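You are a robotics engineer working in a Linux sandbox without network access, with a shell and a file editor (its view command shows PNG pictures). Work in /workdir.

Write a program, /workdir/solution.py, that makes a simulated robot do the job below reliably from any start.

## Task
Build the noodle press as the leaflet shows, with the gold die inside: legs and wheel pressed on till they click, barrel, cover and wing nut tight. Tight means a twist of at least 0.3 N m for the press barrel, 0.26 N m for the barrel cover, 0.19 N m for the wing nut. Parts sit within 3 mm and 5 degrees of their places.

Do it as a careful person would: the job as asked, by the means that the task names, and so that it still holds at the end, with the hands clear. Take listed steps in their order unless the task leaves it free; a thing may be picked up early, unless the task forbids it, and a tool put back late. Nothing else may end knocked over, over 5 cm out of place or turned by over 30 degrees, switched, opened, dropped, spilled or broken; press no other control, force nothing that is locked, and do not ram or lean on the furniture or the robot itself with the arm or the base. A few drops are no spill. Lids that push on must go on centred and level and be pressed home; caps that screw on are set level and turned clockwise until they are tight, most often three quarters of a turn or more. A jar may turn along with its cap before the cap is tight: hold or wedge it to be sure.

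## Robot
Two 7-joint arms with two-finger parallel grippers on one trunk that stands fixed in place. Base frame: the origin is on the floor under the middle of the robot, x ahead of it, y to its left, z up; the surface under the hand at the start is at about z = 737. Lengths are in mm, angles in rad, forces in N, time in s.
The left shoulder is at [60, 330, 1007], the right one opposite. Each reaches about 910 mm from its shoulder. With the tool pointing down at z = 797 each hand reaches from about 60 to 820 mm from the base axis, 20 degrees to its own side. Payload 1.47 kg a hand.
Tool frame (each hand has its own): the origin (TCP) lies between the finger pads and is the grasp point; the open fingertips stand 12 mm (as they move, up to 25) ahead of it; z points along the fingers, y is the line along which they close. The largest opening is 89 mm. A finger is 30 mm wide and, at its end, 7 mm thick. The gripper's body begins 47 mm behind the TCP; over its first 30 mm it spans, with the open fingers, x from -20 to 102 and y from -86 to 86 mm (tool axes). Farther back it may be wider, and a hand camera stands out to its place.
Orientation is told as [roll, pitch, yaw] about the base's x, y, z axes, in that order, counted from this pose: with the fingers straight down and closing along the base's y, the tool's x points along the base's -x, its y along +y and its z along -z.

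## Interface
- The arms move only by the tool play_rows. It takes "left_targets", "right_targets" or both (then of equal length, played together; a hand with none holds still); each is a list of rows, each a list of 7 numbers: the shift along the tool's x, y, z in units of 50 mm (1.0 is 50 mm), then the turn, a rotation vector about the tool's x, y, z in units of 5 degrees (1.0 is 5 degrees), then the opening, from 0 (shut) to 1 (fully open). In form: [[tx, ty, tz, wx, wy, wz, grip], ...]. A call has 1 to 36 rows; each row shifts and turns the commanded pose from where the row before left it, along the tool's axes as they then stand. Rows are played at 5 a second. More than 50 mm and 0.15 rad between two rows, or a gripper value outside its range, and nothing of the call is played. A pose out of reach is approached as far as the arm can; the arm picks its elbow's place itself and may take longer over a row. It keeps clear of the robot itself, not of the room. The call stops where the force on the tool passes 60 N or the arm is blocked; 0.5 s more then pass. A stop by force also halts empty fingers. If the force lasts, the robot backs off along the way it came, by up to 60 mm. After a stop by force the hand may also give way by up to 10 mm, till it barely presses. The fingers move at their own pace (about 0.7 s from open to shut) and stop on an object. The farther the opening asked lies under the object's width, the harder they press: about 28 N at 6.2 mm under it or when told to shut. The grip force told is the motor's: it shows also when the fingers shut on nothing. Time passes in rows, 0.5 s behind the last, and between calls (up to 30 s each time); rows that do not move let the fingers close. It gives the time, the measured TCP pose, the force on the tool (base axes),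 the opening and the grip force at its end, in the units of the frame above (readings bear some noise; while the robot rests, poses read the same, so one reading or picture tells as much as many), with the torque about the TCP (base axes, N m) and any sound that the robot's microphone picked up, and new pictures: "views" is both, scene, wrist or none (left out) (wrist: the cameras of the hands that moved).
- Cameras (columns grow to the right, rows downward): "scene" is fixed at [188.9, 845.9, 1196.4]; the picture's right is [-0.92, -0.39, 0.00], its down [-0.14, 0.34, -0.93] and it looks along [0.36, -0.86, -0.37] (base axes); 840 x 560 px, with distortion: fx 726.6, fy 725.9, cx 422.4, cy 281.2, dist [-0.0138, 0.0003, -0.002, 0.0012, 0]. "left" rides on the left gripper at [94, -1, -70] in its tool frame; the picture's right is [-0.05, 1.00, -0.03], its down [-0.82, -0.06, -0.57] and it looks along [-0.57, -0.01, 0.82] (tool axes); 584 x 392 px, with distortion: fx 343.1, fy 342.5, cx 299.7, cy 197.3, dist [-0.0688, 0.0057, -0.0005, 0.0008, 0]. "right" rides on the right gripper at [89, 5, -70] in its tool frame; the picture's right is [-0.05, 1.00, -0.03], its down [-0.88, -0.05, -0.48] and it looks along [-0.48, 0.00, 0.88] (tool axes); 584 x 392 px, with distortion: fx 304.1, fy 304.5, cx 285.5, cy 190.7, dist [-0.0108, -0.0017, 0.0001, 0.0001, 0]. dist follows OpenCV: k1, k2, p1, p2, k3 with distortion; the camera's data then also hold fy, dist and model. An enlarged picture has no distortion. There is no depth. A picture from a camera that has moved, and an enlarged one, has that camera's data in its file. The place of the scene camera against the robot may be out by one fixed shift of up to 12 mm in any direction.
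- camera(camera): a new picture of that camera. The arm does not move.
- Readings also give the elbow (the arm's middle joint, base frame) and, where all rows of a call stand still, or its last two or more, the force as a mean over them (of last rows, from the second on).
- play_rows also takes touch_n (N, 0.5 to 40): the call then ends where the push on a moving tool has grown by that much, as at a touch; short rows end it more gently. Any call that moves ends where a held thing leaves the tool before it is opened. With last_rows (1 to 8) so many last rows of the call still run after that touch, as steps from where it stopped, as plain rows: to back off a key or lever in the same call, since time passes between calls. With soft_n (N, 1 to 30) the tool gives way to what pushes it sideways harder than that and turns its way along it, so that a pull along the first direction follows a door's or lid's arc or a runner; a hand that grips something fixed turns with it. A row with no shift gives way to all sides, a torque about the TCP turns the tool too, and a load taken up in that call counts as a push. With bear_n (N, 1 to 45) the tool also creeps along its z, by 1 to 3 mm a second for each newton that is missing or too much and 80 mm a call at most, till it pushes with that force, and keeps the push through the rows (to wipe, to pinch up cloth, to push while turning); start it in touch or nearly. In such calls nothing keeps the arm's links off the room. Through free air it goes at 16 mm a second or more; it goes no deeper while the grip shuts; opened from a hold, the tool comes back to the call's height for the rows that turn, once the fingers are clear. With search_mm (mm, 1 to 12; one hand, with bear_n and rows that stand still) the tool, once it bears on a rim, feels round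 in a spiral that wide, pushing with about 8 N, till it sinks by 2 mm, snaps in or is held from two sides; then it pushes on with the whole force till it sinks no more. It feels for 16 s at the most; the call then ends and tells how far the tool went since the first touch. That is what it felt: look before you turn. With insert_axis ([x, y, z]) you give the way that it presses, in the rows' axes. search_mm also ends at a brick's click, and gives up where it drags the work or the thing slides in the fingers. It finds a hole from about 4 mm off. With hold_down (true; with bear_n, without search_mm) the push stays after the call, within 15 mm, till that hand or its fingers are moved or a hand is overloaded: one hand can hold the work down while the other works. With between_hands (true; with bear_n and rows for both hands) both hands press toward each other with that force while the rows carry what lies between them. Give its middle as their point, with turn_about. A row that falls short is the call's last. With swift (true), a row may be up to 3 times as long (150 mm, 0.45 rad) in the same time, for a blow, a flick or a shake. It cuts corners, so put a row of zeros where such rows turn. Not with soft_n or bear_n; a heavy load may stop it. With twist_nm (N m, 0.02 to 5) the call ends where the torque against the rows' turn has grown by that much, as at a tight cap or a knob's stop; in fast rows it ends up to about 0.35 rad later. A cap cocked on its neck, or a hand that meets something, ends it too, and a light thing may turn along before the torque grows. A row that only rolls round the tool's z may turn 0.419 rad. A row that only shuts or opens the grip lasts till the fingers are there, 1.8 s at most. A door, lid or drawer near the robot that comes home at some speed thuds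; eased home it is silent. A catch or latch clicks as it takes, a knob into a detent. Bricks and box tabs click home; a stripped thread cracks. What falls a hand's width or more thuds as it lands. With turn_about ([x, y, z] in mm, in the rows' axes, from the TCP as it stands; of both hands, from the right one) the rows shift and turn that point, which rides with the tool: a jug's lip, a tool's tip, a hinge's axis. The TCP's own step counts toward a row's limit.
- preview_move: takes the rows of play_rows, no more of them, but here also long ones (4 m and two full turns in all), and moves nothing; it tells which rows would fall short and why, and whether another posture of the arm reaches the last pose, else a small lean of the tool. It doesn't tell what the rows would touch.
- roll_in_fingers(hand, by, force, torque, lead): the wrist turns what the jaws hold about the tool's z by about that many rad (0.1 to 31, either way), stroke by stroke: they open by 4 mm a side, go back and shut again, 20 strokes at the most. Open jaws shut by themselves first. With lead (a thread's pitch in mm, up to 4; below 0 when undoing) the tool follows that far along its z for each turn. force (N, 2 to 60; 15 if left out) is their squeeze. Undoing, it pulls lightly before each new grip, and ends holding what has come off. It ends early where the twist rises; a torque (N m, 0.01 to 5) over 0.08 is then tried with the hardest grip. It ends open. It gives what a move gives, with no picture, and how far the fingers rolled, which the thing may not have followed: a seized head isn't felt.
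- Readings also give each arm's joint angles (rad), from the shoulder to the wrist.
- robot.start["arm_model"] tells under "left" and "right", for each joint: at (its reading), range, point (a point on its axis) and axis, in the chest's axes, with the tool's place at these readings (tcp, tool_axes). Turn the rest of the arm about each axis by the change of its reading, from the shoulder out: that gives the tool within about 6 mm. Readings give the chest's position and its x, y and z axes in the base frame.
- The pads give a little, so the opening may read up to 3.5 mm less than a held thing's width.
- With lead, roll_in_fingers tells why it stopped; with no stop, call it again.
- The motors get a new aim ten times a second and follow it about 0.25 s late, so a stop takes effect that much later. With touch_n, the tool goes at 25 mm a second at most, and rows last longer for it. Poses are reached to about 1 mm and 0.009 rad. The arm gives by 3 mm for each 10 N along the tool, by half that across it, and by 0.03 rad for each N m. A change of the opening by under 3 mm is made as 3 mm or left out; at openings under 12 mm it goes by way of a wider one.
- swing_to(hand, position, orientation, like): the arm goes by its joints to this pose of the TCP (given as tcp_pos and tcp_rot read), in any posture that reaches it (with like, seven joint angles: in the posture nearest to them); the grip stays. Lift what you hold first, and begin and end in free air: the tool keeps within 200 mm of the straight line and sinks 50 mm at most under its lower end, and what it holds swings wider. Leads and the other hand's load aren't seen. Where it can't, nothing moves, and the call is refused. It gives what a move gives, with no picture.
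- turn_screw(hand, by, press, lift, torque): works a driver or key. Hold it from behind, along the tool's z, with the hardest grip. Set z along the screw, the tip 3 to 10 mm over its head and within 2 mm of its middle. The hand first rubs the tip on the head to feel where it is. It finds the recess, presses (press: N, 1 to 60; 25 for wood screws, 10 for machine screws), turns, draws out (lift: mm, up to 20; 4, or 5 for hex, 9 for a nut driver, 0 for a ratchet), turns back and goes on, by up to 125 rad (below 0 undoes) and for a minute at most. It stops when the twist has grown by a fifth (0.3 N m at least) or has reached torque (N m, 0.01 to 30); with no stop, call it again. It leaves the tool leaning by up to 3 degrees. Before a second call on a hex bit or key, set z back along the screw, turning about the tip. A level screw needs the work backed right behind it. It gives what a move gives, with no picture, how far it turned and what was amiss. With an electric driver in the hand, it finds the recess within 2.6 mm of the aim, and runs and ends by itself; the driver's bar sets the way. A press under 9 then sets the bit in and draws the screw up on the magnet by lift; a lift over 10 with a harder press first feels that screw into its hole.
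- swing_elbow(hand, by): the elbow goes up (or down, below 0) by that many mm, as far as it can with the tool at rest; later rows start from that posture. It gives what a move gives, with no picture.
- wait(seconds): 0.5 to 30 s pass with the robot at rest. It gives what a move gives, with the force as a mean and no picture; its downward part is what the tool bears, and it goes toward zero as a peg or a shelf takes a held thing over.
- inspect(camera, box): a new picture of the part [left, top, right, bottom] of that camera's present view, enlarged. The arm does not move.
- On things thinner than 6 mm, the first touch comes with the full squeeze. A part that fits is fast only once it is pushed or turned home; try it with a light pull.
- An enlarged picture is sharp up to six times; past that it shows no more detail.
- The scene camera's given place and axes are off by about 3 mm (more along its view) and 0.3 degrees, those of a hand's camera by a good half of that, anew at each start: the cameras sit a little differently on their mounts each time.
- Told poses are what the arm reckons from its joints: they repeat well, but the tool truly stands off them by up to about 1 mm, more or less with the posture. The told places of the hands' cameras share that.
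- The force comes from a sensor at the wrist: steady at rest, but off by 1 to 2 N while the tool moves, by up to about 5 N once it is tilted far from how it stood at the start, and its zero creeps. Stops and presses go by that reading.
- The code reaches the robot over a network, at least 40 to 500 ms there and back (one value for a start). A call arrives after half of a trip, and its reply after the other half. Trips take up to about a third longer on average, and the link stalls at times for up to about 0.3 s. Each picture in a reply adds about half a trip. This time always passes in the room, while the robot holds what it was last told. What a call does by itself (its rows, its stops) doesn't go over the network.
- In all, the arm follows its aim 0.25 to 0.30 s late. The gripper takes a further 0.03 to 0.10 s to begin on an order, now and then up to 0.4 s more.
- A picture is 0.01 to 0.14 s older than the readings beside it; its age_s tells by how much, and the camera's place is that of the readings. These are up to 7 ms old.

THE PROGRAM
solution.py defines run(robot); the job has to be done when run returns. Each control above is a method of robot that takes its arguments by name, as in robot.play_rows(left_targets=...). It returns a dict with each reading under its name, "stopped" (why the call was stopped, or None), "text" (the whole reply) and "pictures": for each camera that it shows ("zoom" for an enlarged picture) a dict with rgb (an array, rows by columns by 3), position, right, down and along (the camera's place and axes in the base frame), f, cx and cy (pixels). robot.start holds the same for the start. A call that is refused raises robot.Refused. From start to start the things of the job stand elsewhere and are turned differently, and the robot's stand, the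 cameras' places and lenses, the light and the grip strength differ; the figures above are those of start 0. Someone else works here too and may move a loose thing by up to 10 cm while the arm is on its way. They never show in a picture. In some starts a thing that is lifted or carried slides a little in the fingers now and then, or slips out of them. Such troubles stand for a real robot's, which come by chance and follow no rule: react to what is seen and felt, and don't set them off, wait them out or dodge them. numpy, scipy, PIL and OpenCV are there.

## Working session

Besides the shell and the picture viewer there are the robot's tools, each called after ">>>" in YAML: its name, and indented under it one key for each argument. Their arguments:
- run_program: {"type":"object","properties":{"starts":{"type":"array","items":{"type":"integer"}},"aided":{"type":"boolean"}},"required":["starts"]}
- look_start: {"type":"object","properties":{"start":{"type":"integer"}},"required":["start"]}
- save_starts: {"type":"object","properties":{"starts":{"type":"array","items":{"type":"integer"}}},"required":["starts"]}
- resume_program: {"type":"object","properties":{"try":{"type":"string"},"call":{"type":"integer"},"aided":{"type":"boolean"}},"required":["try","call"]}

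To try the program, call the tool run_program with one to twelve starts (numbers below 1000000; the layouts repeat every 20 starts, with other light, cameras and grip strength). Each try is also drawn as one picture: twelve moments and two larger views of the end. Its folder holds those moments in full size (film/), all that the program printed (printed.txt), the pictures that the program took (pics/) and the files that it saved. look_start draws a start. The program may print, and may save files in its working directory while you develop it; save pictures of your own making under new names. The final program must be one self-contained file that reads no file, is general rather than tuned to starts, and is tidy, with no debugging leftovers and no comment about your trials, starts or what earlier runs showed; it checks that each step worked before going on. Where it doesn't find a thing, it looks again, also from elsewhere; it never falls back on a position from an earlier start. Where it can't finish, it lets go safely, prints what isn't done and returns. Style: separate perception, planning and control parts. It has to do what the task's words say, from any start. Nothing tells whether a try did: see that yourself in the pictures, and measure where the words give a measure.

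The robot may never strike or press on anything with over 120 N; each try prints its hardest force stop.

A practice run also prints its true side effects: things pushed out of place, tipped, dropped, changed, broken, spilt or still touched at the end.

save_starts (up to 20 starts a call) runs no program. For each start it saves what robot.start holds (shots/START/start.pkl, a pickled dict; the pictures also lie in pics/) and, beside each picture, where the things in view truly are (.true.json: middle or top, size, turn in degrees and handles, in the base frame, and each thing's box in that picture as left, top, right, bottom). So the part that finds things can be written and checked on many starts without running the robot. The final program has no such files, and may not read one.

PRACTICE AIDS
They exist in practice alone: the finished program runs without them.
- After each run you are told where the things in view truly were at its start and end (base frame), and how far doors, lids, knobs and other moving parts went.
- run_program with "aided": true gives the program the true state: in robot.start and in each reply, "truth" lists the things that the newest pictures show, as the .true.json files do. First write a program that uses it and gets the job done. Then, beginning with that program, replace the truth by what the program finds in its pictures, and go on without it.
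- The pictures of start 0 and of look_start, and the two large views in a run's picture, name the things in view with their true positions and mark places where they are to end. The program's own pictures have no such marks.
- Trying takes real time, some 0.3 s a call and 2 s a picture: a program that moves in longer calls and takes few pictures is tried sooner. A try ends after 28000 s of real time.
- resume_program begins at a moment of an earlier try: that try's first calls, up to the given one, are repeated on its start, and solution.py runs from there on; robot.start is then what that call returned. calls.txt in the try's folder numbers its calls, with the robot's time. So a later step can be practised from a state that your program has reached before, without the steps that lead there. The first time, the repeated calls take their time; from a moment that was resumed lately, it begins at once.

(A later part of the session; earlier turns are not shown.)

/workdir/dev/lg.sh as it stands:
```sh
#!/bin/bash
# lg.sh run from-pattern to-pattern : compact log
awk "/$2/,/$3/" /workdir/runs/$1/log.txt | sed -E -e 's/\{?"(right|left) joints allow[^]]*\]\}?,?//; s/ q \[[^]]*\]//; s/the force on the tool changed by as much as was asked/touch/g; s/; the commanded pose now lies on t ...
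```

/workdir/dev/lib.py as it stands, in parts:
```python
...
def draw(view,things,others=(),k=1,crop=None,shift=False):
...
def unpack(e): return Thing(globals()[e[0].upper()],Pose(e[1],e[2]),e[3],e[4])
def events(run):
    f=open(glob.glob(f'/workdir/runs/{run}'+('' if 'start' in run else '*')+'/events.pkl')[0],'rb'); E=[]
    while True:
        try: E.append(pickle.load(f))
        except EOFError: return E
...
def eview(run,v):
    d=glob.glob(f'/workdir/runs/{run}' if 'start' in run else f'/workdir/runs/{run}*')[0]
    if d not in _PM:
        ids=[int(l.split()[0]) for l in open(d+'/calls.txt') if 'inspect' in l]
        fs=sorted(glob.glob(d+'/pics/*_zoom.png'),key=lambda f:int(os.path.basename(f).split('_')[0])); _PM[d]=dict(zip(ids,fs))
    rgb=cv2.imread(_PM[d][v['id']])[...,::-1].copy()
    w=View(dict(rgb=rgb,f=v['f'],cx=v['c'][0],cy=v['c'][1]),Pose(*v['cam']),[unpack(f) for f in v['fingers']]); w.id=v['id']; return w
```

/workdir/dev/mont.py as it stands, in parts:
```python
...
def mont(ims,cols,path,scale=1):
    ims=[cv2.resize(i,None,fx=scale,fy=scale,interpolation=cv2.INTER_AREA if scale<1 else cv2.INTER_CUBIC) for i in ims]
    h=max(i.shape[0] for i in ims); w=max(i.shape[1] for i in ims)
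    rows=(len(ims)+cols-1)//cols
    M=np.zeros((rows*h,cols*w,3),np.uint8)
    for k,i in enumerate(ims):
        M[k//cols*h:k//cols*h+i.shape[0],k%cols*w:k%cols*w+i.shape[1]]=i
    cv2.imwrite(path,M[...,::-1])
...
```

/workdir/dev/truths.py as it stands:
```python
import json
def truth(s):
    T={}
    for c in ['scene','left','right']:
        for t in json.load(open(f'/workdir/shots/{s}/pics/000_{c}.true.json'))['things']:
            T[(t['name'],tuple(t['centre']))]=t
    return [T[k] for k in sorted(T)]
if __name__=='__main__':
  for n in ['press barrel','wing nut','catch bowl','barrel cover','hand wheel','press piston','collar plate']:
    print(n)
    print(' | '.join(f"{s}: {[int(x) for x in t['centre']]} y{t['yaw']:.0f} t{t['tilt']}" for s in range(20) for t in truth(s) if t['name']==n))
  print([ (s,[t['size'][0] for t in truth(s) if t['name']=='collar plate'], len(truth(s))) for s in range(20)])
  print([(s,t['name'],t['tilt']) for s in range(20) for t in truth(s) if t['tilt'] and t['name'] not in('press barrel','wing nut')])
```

```bash
cd /workdir; dev/lg.sh 015_start29 '== wheel mount' 'xxxx' | sed -E 's/ \[(-?[0-9.]+) (-?[0-9.]+) (-?[0-9]\.[0-9]{2})[0-9]\] F/ y\3 F/; s/bear_n=4 twist_nm=0.15/tw/; s/\(.(collar|gold|seal|press barrel|barrel)[^)]*\),//g' | cut -c1-200
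```

```text
== wheel mount call 485 clock 823.0 real 1940
  . 486 826.2 r 11 [514.1 -488.5 882.5] y-2.09 F [-0.4 -0.1 -0.8] T [0.00 -0.03 0.01] w 69.1 0.0 
  . 488 830.0 r 14 [518.3 -519.6 882.0] y2.62 F [-0.2 -0.2 -0.6] T [0.02 0.00 0.02] w 69.1 0.0 
 recognise [487, 489] wheel 0.84 [500.5 -507.3 752.8] t0.1 err[-0.5 -0.3 0.8] T0 guess [500.8 -506.5 754.1] [-0.14 0.37 -0.95]
 plan right cost 2.6 lean 0 x 0 bite 3.5 arc 0
  . 490 832.5 r 4 [500.6 -507.8 833.5] y2.67 F [-0.3 0.2 -0.8] T [-0.04 -0.03 0.01] w 38.1 0.1 
 track 491 wheel 0.83 [500.7 -506.5 752.2] t0.2 err[-0.3 0.5 0.2] T0 moved [0.2 0.8 -1.1]
  . 492 833.9 r 2 [500.7 -506.2 822.8] y2.67 F [-0.1 0.0 -0.6] T [-0.01 0.00 0.01] w 38.1 0.0 
  . 493 836.6 r 10 touch_n=6 [501.3 -506.0 778.2] y2.67 F [-0.5 0.1 -0.4] T [-0.02 -0.05 0.02] w 38.1 0.1 
  . 494 837.6 r 1 [501.2 -506.1 778.3] y2.67 F [-0.5 -0.2 -0.1] T [-0.01 -0.03 0.02] w 27.5 27.9 
  . 495 839.1 r 4 [500.7 -505.7 800.0] y2.67 F [-0.4 -0.2 -1.2] T [0.02 -0.04 0.02] w 27.5 27.8 
  . 496 844.6 r 24 [549.0 -190.0 1044.9] y-2.92 F [0.0 -0.1 -1.1] T [0.00 0.02 0.02] w 27.5 27.4 
 track 497 wheel 0.87 [549.0 -189.9 1018.8] t0.2 err[-1.0 0.1 -0.2] T0 moved [0.2 0.1 -0.0]
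 track 498 cover 0.77 [550.2 -189.9 912.7] t0.1 err[-1.8 -0.9 0.7] T0 moved [-1.4 0.8 0.3]
 track 499 piston 0.71 [549.5 -190.4 908.2] t0.0 err[-1.5 -0.4 0.2] T0 moved [1.9 -2.1 -0.4]
 insert to [549.5 -190.4 971.2]
  . 500 846.6 r 2 [549.7 -190.9 1029.2] y-2.92 F [-0.3 0.0 -1.1] T [-0.01 -0.02 0.02] w 27.5 28.3 
  . 501 847.9 r 3 [549.3 -189.8 1013.7] y-2.92 F [-0.4 0.0 -1.0] T [-0.01 -0.04 0.01] w 27.5 28.0 
  . 502 848.9 r 2 [550.0 -191.0 1013.8] y-2.92 F [-0.4 0.0 -1.2] T [-0.01 -0.04 0.02] w 27.5 27.6 
  . 503 850.0 r 2 [549.2 -190.0 1013.5] y-2.92 F [-0.3 0.1 -1.1] T [-0.03 -0.02 0.02] w 27.5 27.4 
  . 504 851.0 r 2 [550.2 -191.1 1013.0] y-2.92 F [-0.4 0.1 -1.0] T [-0.03 -0.04 0.01] w 27.5 28.4 
  . 505 857.7 r 35 touch_n=3 [550.1 -191.0 971.2] y-2.92 F [0.2 0.3 0.0] T [-0.05 0.01 0.02] w 27.5 28.5 ST 30 : touch",  }
  . 506 859.7 r 8 touch_n=10 [551.3 -190.7 971.5] y-2.92 F [-0.2 0.2 0.4] T [-0.03 -0.02 0.02] w 27.5 27.8 ST 7 : touch",  }
  . 507 862.7 r 10 touch_n=20 [551.6 -190.4 971.7] y-2.92 F [-0.2 0.4 0.7] T [0.06 -0.03 0.01] w 27.5 27.6 ST 10 : touch",  }
  . 508 866.1 r 14 touch_n=32 [552.3 -190.3 970.9] y-2.92 F [-7.7 -2.2 27.5] T [-0.05 0.20 0.01] w 27.5 28.0 
  . 509 867.4 r 3 [551.6 -190.1 971.1] y-2.92 F [0.1 0.1 14.3] T [-0.03 -0.10 0.01] w 27.5 27.7 
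 inserted True off [2.7 0.4 -0.1]
  . 510 868.5 r 2 [551.0 -190.6 971.1] y-2.92 F [1.2 1.0 8.7] T [0.00 -0.13 0.02] w 27.5 28.1 
  . 511 870.0 r 1 [550.7 -190.8 971.1] y-2.92 F [-0.2 0.0 -0.7] T [-0.01 -0.01 0.01] w 38.4 0.1 
  . 512 872.1 r 7 [548.6 -190.8 1029.4] y-2.92 F [-0.2 0.1 -0.8] T [-0.03 -0.02 0.01] w 38.4 0.0 
 track 513 cover 0.65 [550.4 -189.7 912.4] t0.1 err[-1.6 -0.7 0.4] T0 moved [0.2 0.2 -0.3]
 track 514 piston 0.69 [550.6 -189.9 907.8] t0.0 err[-1.4 0.1 -0.2] T0 moved [0.9 0.3 -0.0]
 track 515 wheel 0.84 [550.4 -190.3 945.2] t0.3 err[-1.6 -0.3 0.2] T0 moved [-0.2 -0.4 0.5]
 seated True [-0.2 -0.4 0.5]
  . 516 876.0 r 11 [550.0 -190.4 1016.3] y-1.83 F [-0.1 0.2 -0.3] T [-0.04 0.00 0.00] w 38.4 0.1 
  . 517 877.0 r 1 [550.0 -190.4 1016.3] y-1.83 F [-0.2 0.2 -0.5] T [-0.04 -0.01 0.01] w 12.5 0.0 
  . 518 880.5 r 14 touch_n=5 [550.7 -190.5 981.5] y-1.83 F [0.1 0.1 -0.1] T [-0.06 0.04 0.01] w 12.5 0.0 ST 14 : touch",  }
  . 519 883.9 r 14 touch_n=25 [551.7 -190.4 981.6] y-1.83 F [-0.5 0.1 0.5] T [-0.04 0.01 0.01] w 12.5 0.2 ST 14 : touch",  }
  . 520 887.4 r 14 touch_n=40 [552.4 -189.8 981.0] y-1.83 F [-7.0 -2.6 28.0] T [-0.08 0.48 0.01] w 13.1 2.1 
  . 521 890.9 r 14 touch_n=40 [552.7 -190.1 980.1] y-1.83 F [-15.5 -6.3 54.8] T [-0.10 1.04 0.04] w 14.4 5.3  'heard': 'snap'}
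  . 522 892.4 r 4 [548.7 -190.5 997.6] y-1.83 F [-0.1 -0.1 -0.5] T [0.00 0.01 0.01] w 12.5 0.0 
== washer mount call 522 clock 892.4 real 2148
  . 523 896.0 r 14 [493.3 -435.5 850.1] y-2.35 F [-0.2 0.3 -0.3] T [-0.06 0.00 0.01] w 12.5 0.1 
  . 525 899.7 r 14 [490.5 -440.6 849.0] y2.35 F [-0.3 0.2 -0.5] T [-0.05 -0.02 0.01] w 12.5 0.0 
 recognise [524, 526] washer 0.84 [488.5 -436.2 749.8] t0.2 err[-1.5 -0.2 -1.2] T0 guess [488.8 -435.9 751.9] [-0.18 0.39 0.24]
 plan right cost 2.7 lean 0 x -0 bite 3.5 arc 0
  . 527 902.7 r 6 [488.2 -436.4 825.4] y2.81 F [0.0 0.1 -0.4] T [-0.03 0.02 0.02] w 33.6 0.1 
 track 528 washer 0.84 [488.6 -435.6 750.1] t0.3 err[-1.4 0.4 -0.9] T0 moved [0.1 0.6 0.3]
  . 529 904.1 r 2 [489.0 -435.6 816.5] y2.81 F [0.0 0.2 -0.2] T [-0.05 0.03 0.01] w 33.6 0.0 
  . 530 906.8 r 10 touch_n=6 [489.0 -435.4 771.4] y2.82 F [0.0 0.2 -0.6] T [-0.04 0.02 0.02] w 33.6 0.2 
  . 531 907.8 r 1 [489.0 -435.4 771.5] y2.82 F [0.3 0.1 -0.4] T [-0.03 0.05 0.02] w 23.2 27.2 
  . 532 909.3 r 4 [488.7 -435.5 793.9] y2.82 F [-0.3 0.2 -0.6] T [-0.03 -0.01 0.01] w 23.2 28.4 
  . 533 914.2 r 21 [550.0 -190.2 1031.5] y-2.40 F [-0.1 0.3 -0.6] T [-0.06 0.01 0.01] w 23.2 27.9 
 track 534 washer 0.84 [549.8 -190.3 1009.4] t0.6 err[-1.2 -1.3 -0.6] T0 moved [-0.0 0.1 -0.7]
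 track 535 wheel 0.85 [550.1 -190.1 944.4] t0.0 err[-0.9 -1.1 0.4] T0 moved [-0.3 0.2 -0.8]
 insert to [550.2 -190.1 978.9]
  . 536 915.9 r 2 [550.0 -190.2 1014.7] y-2.40 F [-0.1 0.2 -0.7] T [-0.05 0.01 0.01] w 23.2 27.9 
  . 537 917.2 r 3 [550.5 -189.7 999.8] y-2.40 F [-0.2 0.3 -0.7] T [-0.05 -0.01 0.01] w 23.2 28.0 
  . 538 918.3 r 2 [550.5 -189.7 999.9] y-2.40 F [-0.1 0.1 -0.7] T [-0.04 0.01 0.01] w 23.2 28.0 
  . 539 919.4 r 2 [549.9 -190.5 998.9] y-2.40 F [-0.2 0.3 -0.8] T [-0.06 -0.01 0.02] w 23.2 28.3 
  . 540 920.4 r 2 [550.0 -190.4 1000.0] y-2.40 F [0.0 0.4 -0.7] T [-0.08 0.02 0.01] w 23.2 27.5 
  . 541 924.2 r 21 touch_n=3 [550.1 -190.0 980.3] y-2.40 F [-0.1 0.0 0.0] T [-0.04 0.02 0.01] w 23.2 28.0 ST 16 : touch",  }
 inserted True off [-0.0 0.0 1.4]
  . 542 925.3 r 1 [550.1 -189.9 980.2] y-2.40 F [0.0 0.2 -0.5] T [-0.04 0.01 0.01] w 34.4 0.1 
  . 543 927.4 r 7 [549.5 -190.2 1045.1] y-2.40 F [-0.1 0.1 -0.5] T [-0.03 0.00 0.01] w 34.4 0.1 
 track 544 wheel 0.85 [550.0 -190.3 944.3] t0.0 err[-1.0 -1.3 0.3] T0 moved [-0.2 -0.2 -0.2]
 track 545 washer 0.89 [550.2 -189.7 956.3] t0.4 err[-0.8 -0.7 0.3] T0 moved [0.2 0.7 -0.4]
 seated True [0.2 0.7 -0.4]
== wing nut mount call 545 clock 927.4 real 2201
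  . 546 931.4 r 13 [423.9 -282.5 906.3] y2.62 F [-0.1 -0.1 -0.4] T [0.01 0.00 0.01] w 34.4 0.0 
  . 548 935.3 r 15 [398.3 -254.9 855.1] y-2.09 F [-0.2 0.3 -0.5] T [-0.05 -0.01 0.01] w 34.4 0.1 
 recognise [547, 549] wing nut 0.79 [391.0 -263.5 748.1] t90.8 err[-1.0 -0.5 -0.9] T90 guess [391.8 -261.3 749.5] [0.06 -0.81 -0.57]
 plan right cost 20.4 lean 70 x 8 bite 3.5 arc 0
  . 550 941.9 r 16 [410.1 -279.7 823.8] y2.74 F [-0.4 0.0 -0.4] T [0.02 -0.01 -0.01] w 47.2 0.1 
 track 551 nut 0.82 [391.7 -262.1 749.0] t90.8 err[-0.3 0.9 0.0] T90 moved [0.6 1.3 -1.3]
  . 552 943.3 r 2 [407.6 -277.2 812.8] y2.74 F [-0.1 0.3 -0.6] T [-0.02 0.05 0.02] w 47.2 0.1 
  . 553 946.0 r 10 touch_n=6 [395.8 -265.8 771.4] y2.74 F [0.6 0.1 1.0] T [-0.01 0.05 0.02] w 47.2 0.0 
  . 554 947.6 r 1 [395.8 -265.6 772.5] y2.74 F [-0.9 -0.3 4.8] T [0.11 0.13 0.00] w 14.7 27.6 
  . 555 949.3 r 1 [395.4 -265.7 772.4] y2.74 F [-0.1 -0.4 -0.6] T [0.08 0.05 -0.01] w 46.7 0.1 
  . 556 950.9 r 5 [410.9 -279.3 821.6] y2.74 F [-0.1 -0.1 -0.5] T [0.03 0.04 0.01] w 46.7 0.1 
!! SETBACK the fingers missed it
  . 557 952.7 r 5 [424.2 -283.3 906.0] y2.61 F [-0.1 0.2 -0.3] T [-0.04 0.01 0.01] w 46.7 0.1 
  . 559 956.7 r 15 [397.9 -255.4 854.1] y-2.09 F [-0.1 0.1 -0.5] T [-0.02 0.02 0.01] w 46.7 0.0 
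 recognise [558, 560] wing nut 0.83 [381.0 -263.8 746.7] t89.9 err[-2.0 -0.8 -2.3] T90 guess [391.7 -262.1 749.0] [0.04 -0.78 -0.47]
 plan left cost 11.0 lean 90 x 0 bite 5.5 arc 0
  . 561 961.9 r 9 [310.2 -429.8 1087.6] y3.13 F [0.0 0.4 -0.9] T [-0.06 0.01 0.01] w 46.7 0.1 
  . 562 968.0 l 23 [374.9 -269.1 824.8] y1.69 F [0.2 -0.1 0.6] T [0.04 0.02 0.00] w 47.2 0.1 
 track 563 nut 0.82 [382.6 -262.2 748.5] t90.0 err[-0.4 0.8 -0.5] T90 moved [1.6 1.6 -1.9]
  . 564 969.5 l 2 [378.3 -266.9 810.7] y1.69 F [0.0 -0.3 0.7] T [0.07 0.01 0.00] w 47.2 0.1 
  . 565 972.0 l 9 touch_n=6 [382.2 -267.8 767.4] y1.69 F [0.2 -0.2 1.2] T [0.06 0.03 0.01] w 47.2 0.1 
  . 566 974.0 l 1 [381.8 -268.2 768.0] y1.68 F [0.5 -1.2 3.1] T [0.07 -0.02 -0.01] w 37.6 28.0 
  . 567 975.5 l 4 [381.3 -267.7 789.6] y1.68 F [-0.1 -0.3 0.3] T [0.07 0.00 0.00] w 37.6 28.1 
  . 568 980.2 l 20 [556.5 -171.3 1022.7] y-1.74 F [1.2 -0.8 -2.7] T [-0.42 0.06 -0.24] w 37.6 27.7 
 track 569 nut 0.82 [550.9 -190.6 1016.4] t1.2 err[-1.1 -1.6 -1.6] T1 moved [0.3 -0.6 -0.3]
 track 570 wheel 0.79 [550.2 -190.4 943.5] t0.0 err[-0.8 -1.4 -0.5] T0 moved [0.2 -0.0 -0.8]
 insert to [555.8 -171.2 980.7]
  . 571 981.9 l 2 [555.1 -172.4 1007.2] y1.53 F [1.0 -0.9 -2.5] T [-0.39 0.08 -0.22] w 37.6 28.1 
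  . 572 983.2 l 3 [556.5 -170.5 991.9] y1.26 F [1.0 -0.7 -2.3] T [-0.36 0.06 -0.21] w 37.6 28.5 
  . 573 984.2 l 2 [555.5 -171.6 992.8] y1.27 F [1.1 -0.8 -2.5] T [-0.38 0.06 -0.23] w 37.6 27.8 
  . 574 985.3 l 2 [555.5 -171.2 991.3] y1.28 F [1.1 -0.8 -2.6] T [-0.40 0.07 -0.23] w 37.6 28.2 
  . 575 988.1 l 14 touch_n=3 [555.6 -171.3 980.3] y1.37 F [0.9 -1.0 -1.3] T [-0.38 0.13 -0.22] w 37.6 28.1 ST 11 : touch",  }
 inserted True off [-0.1 -0.1 -0.5]
  . 576 989.2 l 1 [555.5 -171.3 980.2] y1.37 F [1.1 -0.8 -2.2] T [-0.38 0.08 -0.22] w 48.8 0.0 
  . 577 991.3 l 7 [575.0 -108.7 981.7] y1.36 F [1.2 -1.0 -2.5] T [-0.42 0.08 -0.25] w 48.8 0.0 
 track 578 wheel 0.80 [552.0 -190.3 943.2] t0.0 err[0.0 -1.3 -0.8] T0 moved [1.8 0.1 -0.3]
 track 579 nut 0.77 [552.2 -190.2 973.7] t0.4 err[0.2 -1.2 -1.3] T0 moved [0.2 0.0 -0.1]
 seated True [0.2 0.0 -0.1]
== wing nut tighten call 579 clock 991.3 real 2286
 stroke right cost 3.9 lean 0 x 0 bite 5.5 arc 195
  . 580 996.4 l 18 [310.0 430.3 1086.9] y-3.14 F [0.1 -0.4 0.3] T [0.09 0.02 0.00] w 48.8 0.0 
  . 581 1000.5 swin l 1 [310.1 430.5 1087.0] y-3.14 F [0.2 -0.2 0.3] T [0.05 0.03 0.00] w 48.8 0.0 
  . 582 1003.8 r 13 [552.0 -189.9 1052.0] y-1.64 F [0.0 0.2 -0.2] T [-0.04 0.03 0.03] w 46.7 0.0 
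 track 583 nut 0.77 [551.7 -190.6 974.8] t0.8 err[-0.3 -1.6 -0.2] T0 moved [-0.5 -0.3 1.0]
  . 584 1005.2 r 2 [552.4 -190.9 1043.7] y-1.64 F [0.1 0.0 -0.5] T [-0.01 0.04 0.02] w 46.7 0.1 
  . 585 1007.8 r 10 touch_n=6 [551.0 -190.7 997.8] y-1.64 F [0.0 0.0 -0.4] T [0.00 0.02 0.03] w 46.7 0.1 
  . 586 1009.4 r 1 [551.0 -190.7 998.2] y-1.64 F [0.2 0.1 -0.3] T [-0.01 0.04 0.02] w 37.6 27.9 
  . 587 1012.5 r 12 tw [551.8 -189.8 997.8] y-2.77 F [-1.3 -0.1 3.2] T [-0.02 0.06 0.04] w 37.6 28.0 
  . 588 1015.6 r 12 tw [552.2 -189.2 997.6] y2.37 F [-2.9 0.1 4.5] T [-0.04 0.15 0.03] w 37.6 27.4 
  . 589 1018.7 r 12 tw [553.3 -188.9 997.4] y1.23 F [-2.4 1.9 4.3] T [-0.01 0.16 0.04] w 37.6 28.1 
 truth [   ('press piston', 908.0, -1.0), ('washer', 956.0, 159.0),   ('hand wheel', 944.0, 41.0), ('wing nut', 974.0, 162.0)]
  . 591 1019.7 r 1 [553.3 -188.9 997.5] y1.23 F [-0.9 1.8 1.4] T [0.06 0.05 0.02] w 37.6 28.2 
  . 592 1020.8 r 1 [554.0 -190.6 995.9] y1.23 F [0.0 0.1 -0.5] T [-0.03 0.03 0.02] w 48.3 0.0 
 stroke right cost 4.1 lean -1 x -0 bite 5.5 arc 195
  . 593 1024.0 r 12 swift=True [551.5 -190.3 998.3] y-1.88 F [0.2 0.1 0.0] T [-0.02 0.04 0.02] w 48.3 0.0 
  . 594 1025.6 r 1 [551.6 -190.2 997.2] y-1.88 F [0.2 0.2 -0.3] T [-0.04 0.05 0.02] w 37.6 28.0 
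  . 595 1028.7 r 12 tw [551.8 -189.3 997.0] y-3.02 F [-1.0 -0.2 3.8] T [0.01 0.00 0.03] w 37.6 28.0 
  . 596 1031.8 r 12 tw [552.3 -189.2 996.9] y2.12 F [-0.8 0.9 4.1] T [0.03 0.01 0.04] w 37.6 27.8 
  . 597 1034.8 r 12 tw [553.6 -190.0 996.7] y0.99 F [-1.5 1.9 3.1] T [-0.01 0.15 0.04] w 37.6 27.9 
 truth [   ('press piston', 908.0, -6.0), ('washer', 957.0, 153.0),   ('hand wheel', 944.0, 35.0), ('wing nut', 974.0, -33.0)]
  . 599 1036.6 r 1 [553.5 -189.7 996.6] y0.99 F [0.0 0.1 -0.6] T [-0.03 0.03 0.02] w 48.3 0.0 
 stroke right cost 4.4 lean 1 x 0 bite 5.5 arc 180
  . 600 1039.8 r 12 swift=True [551.6 -193.1 994.3] y-2.14 F [0.1 0.1 -0.7] T [-0.04 0.05 0.02] w 48.3 0.0 
  . 601 1041.3 r 1 [551.3 -193.0 994.5] y-2.14 F [-0.3 0.1 -0.5] T [-0.02 0.00 0.02] w 37.6 28.1 
  . 602 1044.2 r 11 tw [549.8 -190.5 994.3] y3.09 F [-1.9 2.0 3.9] T [-0.02 0.09 0.04] w 37.6 28.2 
  . 603 1047.1 r 11 tw [550.7 -188.4 994.3] y2.04 F [-0.6 1.5 4.4] T [-0.07 0.13 0.04] w 37.6 27.9 
  . 604 1050.0 r 11 tw [553.2 -188.4 994.1] y1.00 F [0.1 2.0 3.8] T [-0.02 0.16 0.04] w 37.6 27.8 
 truth [   ('press piston', 908.0, -13.0), ('washer', 957.0, 147.0),   ('hand wheel', 944.0, 29.0), ('wing nut', 973.0, 147.0)]
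  . 606 1051.1 r 1 [553.3 -188.5 994.1] y0.99 F [0.9 2.7 1.4] T [0.03 0.09 0.02] w 37.6 28.1 
  . 607 1052.1 r 1 [553.2 -189.9 993.0] y0.99 F [0.0 0.2 -0.4] T [-0.04 0.03 0.02] w 48.3 0.1 
 stroke right cost 4.4 lean -1 x -0 bite 5.5 arc 180
  . 608 1055.3 r 12 swift=True [551.8 -189.7 995.9] y-2.13 F [-0.2 0.3 -0.4] T [-0.06 0.01 0.02] w 48.3 0.1 
  . 609 1056.4 r 1 [551.8 -189.7 995.9] y-2.14 F [0.0 0.0 0.0] T [-0.03 0.02 0.02] w 37.6 28.6 
  . 610 1059.3 r 11 tw [552.8 -190.8 995.5] y3.09 F [-1.0 0.2 2.9] T [-0.02 0.08 0.05] w 37.6 28.4 
  . 611 1062.2 r 11 tw [552.4 -191.0 995.3] y2.05 F [-0.4 1.1 3.7] T [-0.10 0.11 0.03] w 37.6 27.8 
  . 612 1065.0 r 11 tw [551.8 -191.1 995.3] y1.00 F [1.2 1.5 3.9] T [-0.04 0.04 0.05] w 37.6 28.0 
 truth [   ('press piston', 908.0, -20.0), ('washer', 956.0, 140.0),   ('hand wheel', 944.0, 22.0), ('wing nut', 972.0, -33.0)]
  . 614 1066.1 r 1 [551.9 -191.0 995.3] y1.00 F [1.0 1.2 2.9] T [0.06 -0.04 0.02] w 37.6 27.5 
  . 615 1067.2 r 1 [551.4 -191.8 993.0] y1.00 F [-0.1 -0.1 -0.3] T [0.00 0.02 0.02] w 48.3 0.0 
 stroke right cost 4.4 lean 1 x 0 bite 5.5 arc 180
  . 616 1070.3 r 12 swift=True [551.5 -190.2 996.3] y-2.13 F [-0.1 0.1 -0.7] T [-0.03 0.01 0.02] w 48.3 0.1 
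  . 617 1071.4 r 1 [551.6 -190.3 996.6] y-2.13 F [0.1 0.0 -0.5] T [-0.03 0.04 0.02] w 37.6 28.1 
  . 618 1074.3 r 11 tw [552.1 -190.8 996.2] y3.10 F [-1.3 0.1 4.2] T [-0.02 0.10 0.04] w 37.6 28.0 
  . 619 1077.2 r 11 tw [552.7 -190.2 996.1] y2.05 F [-0.2 -0.3 4.1] T [-0.07 0.03 0.04] w 37.6 27.6 
  . 620 1080.0 r 11 tw [552.6 -190.6 995.8] y1.01 F [0.3 1.4 3.2] T [0.03 0.00 0.04] w 37.6 27.4 
 truth [   ('press piston', 908.0, -26.0), ('washer', 956.0, 134.0),   ('hand wheel', 944.0, 16.0), ('wing nut', 972.0, 147.0)]
  . 622 1081.1 r 1 [552.3 -190.7 995.9] y1.01 F [0.4 1.3 2.4] T [0.00 0.04 0.03] w 37.6 27.9 
  . 623 1082.2 r 1 [551.6 -191.5 993.8] y1.01 F [-0.1 0.2 -0.4] T [-0.05 0.01 0.02] w 48.3 0.1 
 stroke right cost 4.4 lean -1 x -0 bite 5.5 arc 180
  . 624 1085.4 r 12 swift=True [551.8 -190.3 994.3] y-2.13 F [-0.3 0.0 -0.3] T [-0.03 -0.01 0.03] w 48.3 0.0 
  . 625 1086.4 r 1 [552.0 -190.5 994.5] y-2.13 F [-0.1 0.2 -0.2] T [-0.05 0.02 0.03] w 37.6 27.9 
  . 626 1089.3 r 11 tw [551.9 -189.4 994.4] y3.10 F [-1.3 -0.8 3.9] T [-0.06 0.11 0.03] w 37.6 27.7 
  . 627 1092.2 r 11 tw [552.5 -190.3 994.1] y2.06 F [-0.9 1.1 4.5] T [-0.04 0.09 0.04] w 37.6 28.2 
  . 628 1095.2 r 11 tw [553.1 -190.6 994.1] y1.01 F [-0.3 1.1 4.0] T [-0.05 0.19 0.05] w 37.6 27.5 
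 truth [   ('press piston', 908.0, -37.0), ('washer', 956.0, 123.0),   ('hand wheel', 944.0, 4.0), ('wing nut', 971.0, -32.0)]
  . 630 1096.2 r 1 [552.6 -190.6 994.1] y1.01 F [0.6 0.7 3.0] T [-0.04 0.05 0.03] w 37.6 28.2 
  . 631 1097.3 r 1 [552.9 -191.5 992.1] y1.01 F [-0.3 0.0 -0.5] T [-0.02 -0.01 0.03] w 48.3 0.1 
 stroke right cost 4.4 lean 1 x 0 bite 5.5 arc 180
  . 632 1100.6 r 12 swift=True [551.5 -190.8 994.2] y-2.12 F [-0.1 0.1 -0.3] T [-0.03 0.02 0.02] w 48.3 0.0 
  . 633 1102.2 r 1 [551.5 -190.8 994.5] y-2.12 F [0.0 -0.1 -0.1] T [-0.02 0.02 0.02] w 37.6 27.5 
  . 634 1105.2 r 11 tw [551.7 -190.2 994.1] y3.11 F [-1.0 -0.1 3.7] T [-0.01 0.10 0.04] w 37.6 28.1 
  . 635 1108.1 r 11 tw [552.1 -189.3 993.8] y2.06 F [-0.6 0.4 3.6] T [0.01 -0.01 0.04] w 37.6 27.5 
  . 636 1111.0 r 11 tw [552.8 -190.2 993.9] y1.02 F [0.2 2.8 3.4] T [-0.04 0.00 0.04] w 37.6 27.4 
 truth [   ('press piston', 908.0, -42.0), ('washer', 956.0, 118.0),   ('hand wheel', 944.0, 0.0), ('wing nut', 971.0, 148.0)]
  . 638 1112.0 r 1 [553.0 -190.2 993.9] y1.02 F [0.4 2.4 2.6] T [0.05 -0.03 0.03] w 37.6 27.2 
  . 639 1113.1 r 1 [552.8 -191.5 991.8] y1.01 F [-0.2 0.1 -0.3] T [-0.04 0.02 0.02] w 48.3 0.0 
  . 640 1115.0 r 6 [553.0 -190.7 1046.7] y1.01 F [-0.2 0.4 -0.3] T [-0.09 0.00 0.02] w 48.3 0.1 
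 track 641 nut 0.79 [553.1 -189.9 970.4] t0.8 err[0.1 0.1 -0.6] T0 moved [1.3 0.6 -0.3]
  . 642 1119.3 swin r 1 [309.9 -430.2 1086.7] y-3.14 F [-0.1 0.1 -0.4] T [-0.04 0.02 0.01] w 48.3 0.1 
```

```bash
cd /workdir; for s in 29 22 27; do echo S$s; dev/lg.sh 015_start$s '== barrel tighten' '== wheel' | python -c "
import sys,re
out=[]
for l in sys.stdin:
    if l.startswith('=='): out.append('\n'+l[3:17])
    elif l.startswith(' truth'): out.append('| '+' '.join(m for m in re.findall(r\"(barrel[a-z ]*', [-0-9.]+, [-0-9.]+)\",l)).replace('.0','').replace('barrel','b')+'\n')
    elif ('twist_nm' in l or re.search(r' [rl] [36] \[',l)) and float(l.split(' w ')[1].split()[1])>20:
        v=re.findall(r'\[([-0-9. ]+)\]',l); out.append('%.2f:%s%s'%(float(v[1].split()[2]),v[3].split()[2],'S' if 'stopped' in l else ''))
print(' '.join(out))"; done; for s in 22 27; do dev/lg.sh 015_start$s '== wheel mount' '== washer' | grep -E 'touch_n=(10|20|32|25|40)' | cut -c1-170; done; for s in 22 27 29 31; do grep -h "heard" runs/015_start$s/log.txt | sed -E "s/.*(touch_n=[0-9]+).*heard': ('[a-z]*').*/\1 \2/" | cut -c1-100 | tr '\n' ' '; echo; done
```

```text
S29

barrel tighten -1.68:0.06 -2.79:0.05 2.38:0.05 1.27:0.06 | b', 873, -112
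 -1.74:0.05 -2.92:0.06 2.19:0.05 1.02:0.06 | b', 871, -22
 -1.73:0.05 -2.91:0.06 2.19:0.06 1.02:0.05 | b', 869, 69
 -1.72:0.06 -2.90:0.05 2.21:0.05 1.03:0.14 | b', 867, 159
 -0.59:-0.21S -0.63:0.23 -0.68:0.24 -0.73:0.31 -0.78:0.36 -0.82:0.41 -0.87:0.46 
piston mount c -2.92:0.01 
cover mount ca -2.92:0.01 
cover tighten  -1.64:0.05 -2.82:0.04 2.29:0.06 1.11:0.05 | b', 867, 141 b cover', 918, -132
 -1.64:0.05 -2.82:0.05 2.29:0.04 1.11:0.04 | b', 867, 141 b cover', 916, -42
 -1.65:0.05 -2.82:0.05 2.29:0.05 1.10:0.05 | b', 867, 141 b cover', 914, 48
 -1.64:0.05 -2.81:0.13 2.87:-0.09S 2.83:0.18 2.78:0.16 2.73:0.15 2.68:0.19 2.63:0.20 2.59:0.18 2.53:0.15 2.48:0.18 2.37:0.17 2.24:0.19 2.12:0.16 2.00:0.16 1.89:0.17 1.76:0.19 -1.06:-0.17S -1.10:0.23 -1.15:0.27 -1.20:0.30 -1.25:0.36 -1.30:0.40 -1.35:0.41 
wheel mount ca
S22

barrel tighten -1.50:0.05 -2.61:0.06 2.57:0.05 1.45:0.05 | b', 888, 73
 -1.49:0.06 -2.61:0.06 2.57:0.05 1.45:0.05 | b', 886, 178
 -1.49:0.05 -2.60:0.05 2.57:0.04 1.46:0.06 | b', 884, -76
 -1.48:0.05 -2.59:0.06 2.58:0.05 1.47:0.05 | b', 883, 28
 -1.01:-0.17S -1.04:0.21 -1.09:0.28 -1.14:0.32 -1.19:0.38 -1.24:0.25 -1.29:0.28 -1.34:0.41 -1.39:0.46 
piston mount c -2.69:0.00 
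cover mount ca -2.69:-0.01 
cover tighten  -2.70:0.02 2.48:0.02 1.37:0.01 0.25:0.02 | b', 882, -22 b cover', 932, 24
 -2.69:0.01 2.48:0.01 1.37:0.01 0.26:0.02 | b', 882, -22 b cover', 930, 129
 -2.69:0.02 2.48:0.02 1.36:0.01 0.26:0.01 | b', 882, -22 b cover', 929, -126
 -2.69:0.02 2.48:0.02 1.37:0.01 0.26:0.01 | b', 882, -22 b cover', 927, -21
 -2.33:-0.07S -2.37:0.17 -2.42:0.19 -2.47:0.22 -2.52:0.21 -2.57:0.23 -2.61:0.46 
wheel mount ca
S27

barrel tighten -1.36:0.05 -2.47:0.04 2.70:0.03 1.59:0.04 | b', 880, 61
 -1.36:0.03 -2.47:0.04 2.70:0.00 1.59:0.04 | b', 878, 166
 -1.35:0.03 -2.47:0.05 2.70:0.01 1.59:0.04 | b', 876, -89
 -1.35:0.03 -2.47:0.05 2.70:0.03 1.59:0.05 | b', 875, 16
 -1.36:0.04 -2.46:0.04 2.70:0.03 1.59:0.03 | b', 873, 121
 -0.57:-0.21S -0.61:0.21 -0.66:0.26 -0.71:0.29 -0.76:0.34 -0.81:0.33 -0.86:0.34 -0.89:0.95 
piston mount c -2.50:-0.01 
cover mount ca -2.51:-0.01 
cover tighten  -2.56:0.02 2.54:0.03 1.36:0.03 0.19:0.04 | b', 873, 84 b cover', 924, 17
 -2.56:0.02 2.54:0.02 1.37:0.04 0.19:0.02 | b', 873, 84 b cover', 922, 107
 -2.55:0.02 2.55:0.03 1.38:0.02 0.20:0.03 | b', 873, 84 b cover', 920, -163
 -2.56:0.04 2.55:0.04 1.38:0.02 0.20:0.02 | b', 873, 84 b cover', 918, -73
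 -2.56:0.02 2.55:0.02 1.38:0.02 1.08:-0.21S 1.05:0.21 1.00:0.23 0.95:0.27 0.90:0.24 0.86:0.56 
wheel mount ca
  . 523 969.0 r 8 touch_n=10 [521.6 -50.8 983.7] [0.007 0.000 -2.691] F [-1.1 -1.1 -0.3] T [0.06 0.01 -0.01] w 26.5 28.1 ST 7 : touch",  'heard': 'snap', }
  . 513 882.8 r 8 touch_n=10 [538.1 17.7 974.7] [-0.001 0.004 -2.506] F [-0.2 0.6 0.9] T [-0.07 -0.04 0.00] w 27.2 28.0 ST 8 : touch",  }
  . 514 885.4 r 10 touch_n=20 [539.0 18.4 974.1] [0.002 0.009 -2.505] F [-3.8 -1.5 20.0] T [-0.18 0.13 0.00] w 27.2 27.6 
  . 516 890.0 r 14 touch_n=32 [539.1 18.6 973.7] [0.004 0.024 -2.505] F [-7.7 -5.1 36.9] T [-0.20 0.15 0.00] w 26.8 27.9 
  . 528 912.3 l 14 touch_n=25 [539.4 17.3 985.3] [-0.005 0.000 1.572] F [0.0 0.3 2.8] T [0.02 0.08 0.00] w 12.4 0.2 ST 14 : touch",  }
  . 529 915.8 l 14 touch_n=40 [539.7 16.8 984.9] [-0.014 0.004 1.572] F [-5.2 4.6 29.1] T [0.25 0.49 -0.01] w 13.1 1.8 
  . 530 919.2 l 14 touch_n=40 [539.9 16.8 984.0] [-0.017 0.007 1.572] F [-12.7 10.5 54.6] T [0.42 1.01 0.00] w 14.4 5.1  'heard': 'snap'}
touch_n=20 'snap' touch_n=20 'snap' touch_n=20 'snap' touch_n=20 'snap' touch_n=10 'snap' 
touch_n=10 'snap' touch_n=10 'snap' touch_n=10 'snap' touch_n=20 'snap' touch_n=40 'snap' 
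touch_n=20 'snap' touch_n=10 'snap' touch_n=10 'snap' touch_n=20 'snap' touch_n=40 'snap' 
touch_n=32 'snap' touch_n=32 'snap' touch_n=20 'snap' touch_n=32 'snap' 
```

```bash
cd /workdir; dev/lg.sh 015_start31 '== barrel mount' 'SETBACK' | cut -c1-170; for s in 22 27; do dev/lg.sh 015_start$s '== wing nut mount' 'tighten' | grep -v -E '^  \. [0-9]+ [0-9.]+ [rl] [0-9]+ \[.* 0\.[0-9] $' | cut -c1-170; done; grep -h -A12 '== sealing' <(cat runs/015_*/log.txt | grep -v '^  \.') | grep -E 'track [0-9]+ ring|inserted|seated'
```

```text
== barrel mount call 318 clock 614.5 real 693
  . 319 621.1 l 17 [308.4 429.6 1087.3] [0.001 0.000 -3.140] F [0.9 0.1 -0.2] T [-0.02 0.14 -0.01] w 62.3 0.1  'head pan, tilt': [-0.089, 0.93]}
  . 320 622.7 swin l 1 [310.2 430.1 1087.0] [0.001 0.000 -3.140] F [0.9 0.3 -0.1] T [-0.06 0.13 -0.01] w 62.3 0.1 {'head pan, tilt': [-0.089, 0.93]}
  . 321 626.5 r 14 [634.9 -210.8 906.5] [0.002 0.000 -2.620] F [-0.3 0.5 -0.3] T [-0.07 -0.04 0.00] w 25.5 0.2  'head pan, tilt': [-0.089, 0.93]}
  . 323 631.2 r 15 [628.6 -253.9 907.0] [0.000 -0.002 2.094] F [0.1 -0.1 -0.5] T [0.02 0.02 0.00] w 25.5 0.0  'head pan, tilt': [-0.089, 0.93]}
 recognise [322, 324] barrel 0.66 [610.7 -226.2 770.4] t97.0 err[-0.3 0.8 0.4] T97 guess [610.0 -229.3 770.8] [-0.14 0.24 -0.11]
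 plan left cost 8.1 lean -70 x 0 bite 9.0 arc 0
  . 325 636.8 r 13 [309.8 -431.2 1086.7] [-0.003 0.000 3.141] F [-0.2 0.0 -0.2] T [0.00 -0.01 0.00] w 25.5 0.0  'head pan, tilt': [-0.089, 0.93]}
  . 326 638.6 swin r 1 [310.2 -430.2 1087.2] [-0.004 0.000 -3.142] F [0.0 0.1 -0.3] T [0.00 0.00 -0.01] w 25.5 0.0 {'head pan, tilt': [-0.089, 0.93]}
  . 327 644.6 l 25 [565.3 -217.0 830.6] [0.000 0.469 2.936] F [0.8 0.3 -0.3] T [-0.04 0.09 -0.04] w 58.5 0.2  'head pan, tilt': [-0.089, 0.93]}
 track 328 barrel 0.63 [614.1 -228.0 769.8] t97.0 err[3.1 -1.0 -0.2] T97 moved [3.5 -1.8 -1.8]
  . 329 646.6 l 2 [574.7 -219.5 820.7] [0.000 0.469 2.936] F [0.8 0.4 0.2] T [-0.05 0.14 -0.04] w 58.5 0.0  'head pan, tilt': [-0.089, 0.93]}
  . 330 649.4 l 9 touch_n=6 [594.9 -223.6 780.8] [0.000 0.469 2.936] F [0.5 0.5 0.0] T [-0.09 0.07 -0.05] w 58.5 0.2  'head pan, tilt': [-0.089, 0.93]}
  . 331 651.3 l 1 [594.8 -223.4 780.8] [0.002 0.469 2.936] F [0.3 0.6 -0.1] T [-0.08 0.08 -0.04] w 47.5 27.8  'head pan, tilt': [-0.089, 0.93]}
  . 332 653.0 l 4 [594.6 -223.4 802.6] [0.000 0.469 2.936] F [0.7 0.2 -1.7] T [-0.04 0.09 -0.03] w 47.5 27.6  'head pan, tilt': [-0.089, 0.93]}
  . 333 659.0 l 25 [543.0 -63.3 932.2] [-0.010 -1.220 0.639] F [0.3 0.5 -1.4] T [-0.04 0.03 -0.04] w 47.5 28.1  'head pan, tilt': [-0.089, 0.93]}
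 track 334 barrel 0.62 [553.3 -55.3 917.0] t0.6 err[0.3 0.7 0.0] T0 moved [-0.4 0.3 3.3]
 track 335 plate 0.00 [554.8 -55.1 821.5] t0.0 err[-0.2 -0.1 0.5] T0 moved [0.0 0.0 0.0]
!! SETBACK the collar plate is not where it was
== wing nut mount call 548 clock 1008.6 real 2016
 recognise [550, 552] wing nut 0.83 [443.8 -245.1 764.3] t89.8 err[-1.2 0.9 -1.7] T90 guess [447.1 -244.6 765.6] [0.06 -0.74 -0.50]
 plan left cost 18.1 lean 90 x -8 bite 5.5 arc 0
  . 554 1024.0 swin r 1 [310.1 -429.9 1087.1] [0.002 0.002 3.138] F [0.2 -0.4 -0.2] T [0.06 0.04 -0.02] w 34.5 0.0 
 track 556 nut 0.81 [444.0 -244.4 764.8] t89.6 err[-1.0 1.6 -1.2] T90 moved [0.2 0.7 -2.6]
  . 558 1034.3 l 9 touch_n=6 [445.3 -256.2 783.7] [-0.094 0.007 1.829] F [-0.2 0.0 0.2] T [0.08 0.00 -0.02] w 46.5 0.6 
  . 559 1035.7 l 1 [445.3 -257.1 784.6] [-0.093 0.009 1.838] F [-1.2 -1.7 1.5] T [0.04 -0.02 0.01] w 36.8 27.7 
  . 560 1037.4 l 4 [445.0 -256.8 805.9] [-0.093 0.007 1.836] F [-0.2 -0.5 -1.0] T [0.05 -0.04 -0.02] w 36.8 28.1 
  . 561 1042.9 l 23 [507.2 -64.9 1044.4] [3.119 1.566 0.688] F [1.2 -0.7 0.0] T [-0.02 0.03 0.18] w 36.8 27.8 
 track 562 nut 0.83 [522.1 -51.5 1030.8] t2.9 err[1.1 1.5 -2.2] T3 moved [-0.2 0.4 -0.9]
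 track 563 wheel 0.81 [521.2 -51.0 957.5] t0.0 err[0.2 1.0 -0.5] T0 moved [0.3 0.5 -0.5]
 insert to [506.2 -63.7 1001.6]
  . 564 1045.0 l 2 [506.0 -63.1 1027.7] [1.085 1.527 -1.344] F [1.3 -0.6 -0.1] T [-0.02 0.03 0.18] w 36.8 27.5 
  . 565 1046.3 l 3 [506.1 -64.6 1012.7] [1.061 1.515 -1.368] F [1.2 -0.5 -0.1] T [-0.01 0.03 0.16] w 36.8 28.1 
  . 566 1047.5 l 2 [506.3 -63.4 1012.7] [1.061 1.515 -1.370] F [1.3 -0.6 -0.4] T [0.01 -0.01 0.17] w 36.8 28.2 
  . 567 1050.4 l 15 touch_n=3 [506.6 -62.7 1002.0] [1.065 1.515 -1.365] F [1.1 -0.3 0.6] T [-0.01 0.02 0.17] w 36.8 28.2 ST 11 : touch",  }
 inserted True off [0.4 0.8 0.4]
 track 570 wheel 0.80 [520.8 -50.5 956.1] t0.0 err[-0.2 0.5 -1.9] T0 moved [-0.4 0.5 -1.5]
 track 571 nut 0.79 [521.5 -50.0 987.5] t1.2 err[0.5 1.0 -2.5] T0 moved [0.7 0.5 1.5]
 seated True [0.7 0.5 1.5]
== wing nut tighten call 571 clock 1053.8 real 2077
== wing nut mount call 557 clock 978.9 real 2213
  . 558 982.4 swin r 1 [310.7 -429.5 1086.9] [0.002 0.000 -3.140] F [-0.5 0.9 0.3] T [-0.14 -0.08 -0.01] w 34.4 0.1 
 recognise [560, 562] wing nut 0.81 [392.2 32.9 755.3] t90.7 err[0.2 0.9 -1.7] T90 guess [390.8 34.2 755.7] [0.08 -0.40 -0.37]
 plan left cost 20.7 lean -70 x -8 bite 3.5 arc 0
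 track 564 nut 0.86 [391.3 32.5 756.8] t90.0 err[-0.7 0.5 -0.2] T90 moved [-0.9 -0.4 -2.5]
  . 566 1001.3 l 10 touch_n=6 [387.0 29.6 778.8] [-0.107 0.365 -3.021] F [-1.5 -0.3 2.9] T [-0.09 0.11 -0.04] w 46.4 0.1 
  . 567 1003.0 l 1 [387.5 28.6 783.0] [-0.091 0.368 -3.009] F [-2.3 1.2 12.2] T [-0.17 0.03 -0.03] w 23.9 27.9 
!! SETBACK the fingers missed it
 recognise [571, 573] wing nut 0.64 [396.3 27.3 756.2] t90.8 err[0.3 0.3 -0.8] T90 guess [391.3 32.5 756.8] [0.10 -0.42 -0.49]
 plan right cost 11.6 lean 90 x 0 bite 5.5 arc 0
 track 576 nut 0.64 [396.9 27.2 757.0] t90.5 err[0.9 0.2 -0.0] T90 moved [0.7 -0.1 -2.4]
  . 578 1031.5 r 10 touch_n=6 [393.0 26.8 775.9] [-0.037 -0.014 0.286] F [-0.3 1.0 0.4] T [-0.14 -0.06 -0.01] w 46.4 0.1 
  . 579 1032.7 r 1 [393.0 28.1 781.0] [-0.042 -0.015 0.285] F [-3.0 0.1 10.5] T [-0.34 -0.09 -0.06] w 23.9 27.5 
!! SETBACK the fingers missed it
 recognise [584, 586] wing nut 0.81 [393.7 26.2 753.6] t117.2 err[1.7 0.2 -2.4] T119 guess [396.9 27.2 757.0] [0.07 -0.40 -0.28]
 plan NONE
!! SETBACK no hand can get at it
  . 588 1058.2 swin l 1 [310.1 429.6 1086.9] [0.002 0.000 -3.140] F [0.1 0.0 0.5] T [0.01 0.01 0.00] w 46.4 0.1 
 track 298 ring 0.85 [494.2 279.6 770.2] t0.9 err[-0.8 0.6 0.2] T0 moved [-0.2 -0.1 -0.3]
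 track 304 ring 0.66 [519.0 -51.2 897.0] t0.6 err[-0.0 -0.2 0.0] T1 moved [-0.2 -0.5 -0.4]
 inserted True off [0.7 -0.6 1.4]
 track 318 ring 0.87 [519.0 -50.5 854.1] t1.1 err[-1.0 0.5 -0.9] T0 moved [-0.1 0.3 -0.3]
 seated True [-0.1 0.3 -0.3]
 track 286 ring 0.83 [451.3 338.4 762.0] t0.8 err[0.3 -0.6 1.0] T0 moved [0.2 0.1 -0.4]
 track 292 ring 0.72 [539.7 19.9 886.8] t0.4 err[0.7 -0.1 0.8] T1 moved [0.2 0.4 -0.4]
 inserted True off [0.4 -0.0 0.8]
 track 303 ring 0.87 [538.7 19.5 846.4] t0.4 err[-0.3 -0.5 1.4] T0 moved [-0.4 0.2 -0.4]
 seated True [-0.4 0.2 -0.4]
 track 283 ring 0.85 [518.1 146.0 753.7] t0.2 err[0.1 -1.0 0.7] T0 moved [0.4 -1.1 -0.6]
 track 289 ring 0.65 [549.9 -188.0 881.8] t0.8 err[-0.1 -1.0 0.8] T1 moved [-0.2 1.0 -0.4]
 inserted True off [-0.0 0.7 1.1]
 track 300 ring 0.91 [550.2 -190.2 839.5] t1.0 err[-0.8 -1.2 0.5] T0 moved [-0.2 -0.3 -0.6]
 seated True [-0.2 -0.3 -0.6]
 track 299 ring 0.84 [474.1 251.9 753.0] t0.6 err[0.1 -0.1 1.0] T0 moved [-0.2 -0.0 -0.1]
 track 305 ring 0.69 [553.5 -53.9 874.4] t0.3 err[-0.5 0.1 0.4] T0 moved [-0.6 0.2 -0.2]
 inserted True off [-0.2 -0.5 0.8]
 track 318 ring 0.86 [555.3 -54.7 833.9] t0.5 err[0.3 0.3 -0.1] T0 moved [0.3 0.2 -0.6]
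 seated True [0.3 0.2 -0.6]
```

```bash
cd /workdir; export OMP_NUM_THREADS=1; cat > dev/v.py <<'E'
"""v.py run:id,id ... [-c crop] : pictures of events with the fit drawn"""
from lib import *
ims=[]; raw='-r' in sys.argv
for a in sys.argv[1:]:
    if ':' not in a: continue
    run,ids=a.split(':'); run=run.replace('s','_start'); E=events(run)
    for i in map(int,ids.split(',')):
        e,v=[(e,v) for e in E if 'views' in e for v in e['views'] if v['id']==i][-1]
        v=eview(run,v); t=e.get('thing') or e.get('guess')
        im=draw(v,[] if raw or not t else [unpack(t)],[unpack(o) for o in e.get('others',[]) if o[0]!='stand'])
        ims.append(cv2.putText(im,f'{run} {i}',(5,15),0,.5,(255,255,0),1))
mont(ims,2 if len(ims)<5 else 3,'/workdir/pics/a.png',1 if len(ims)<5 else .8)
E
python dev/v.py -r 015s27:564,576,584 015s29:551,563 015s22:556
```

```text
(no output)
```

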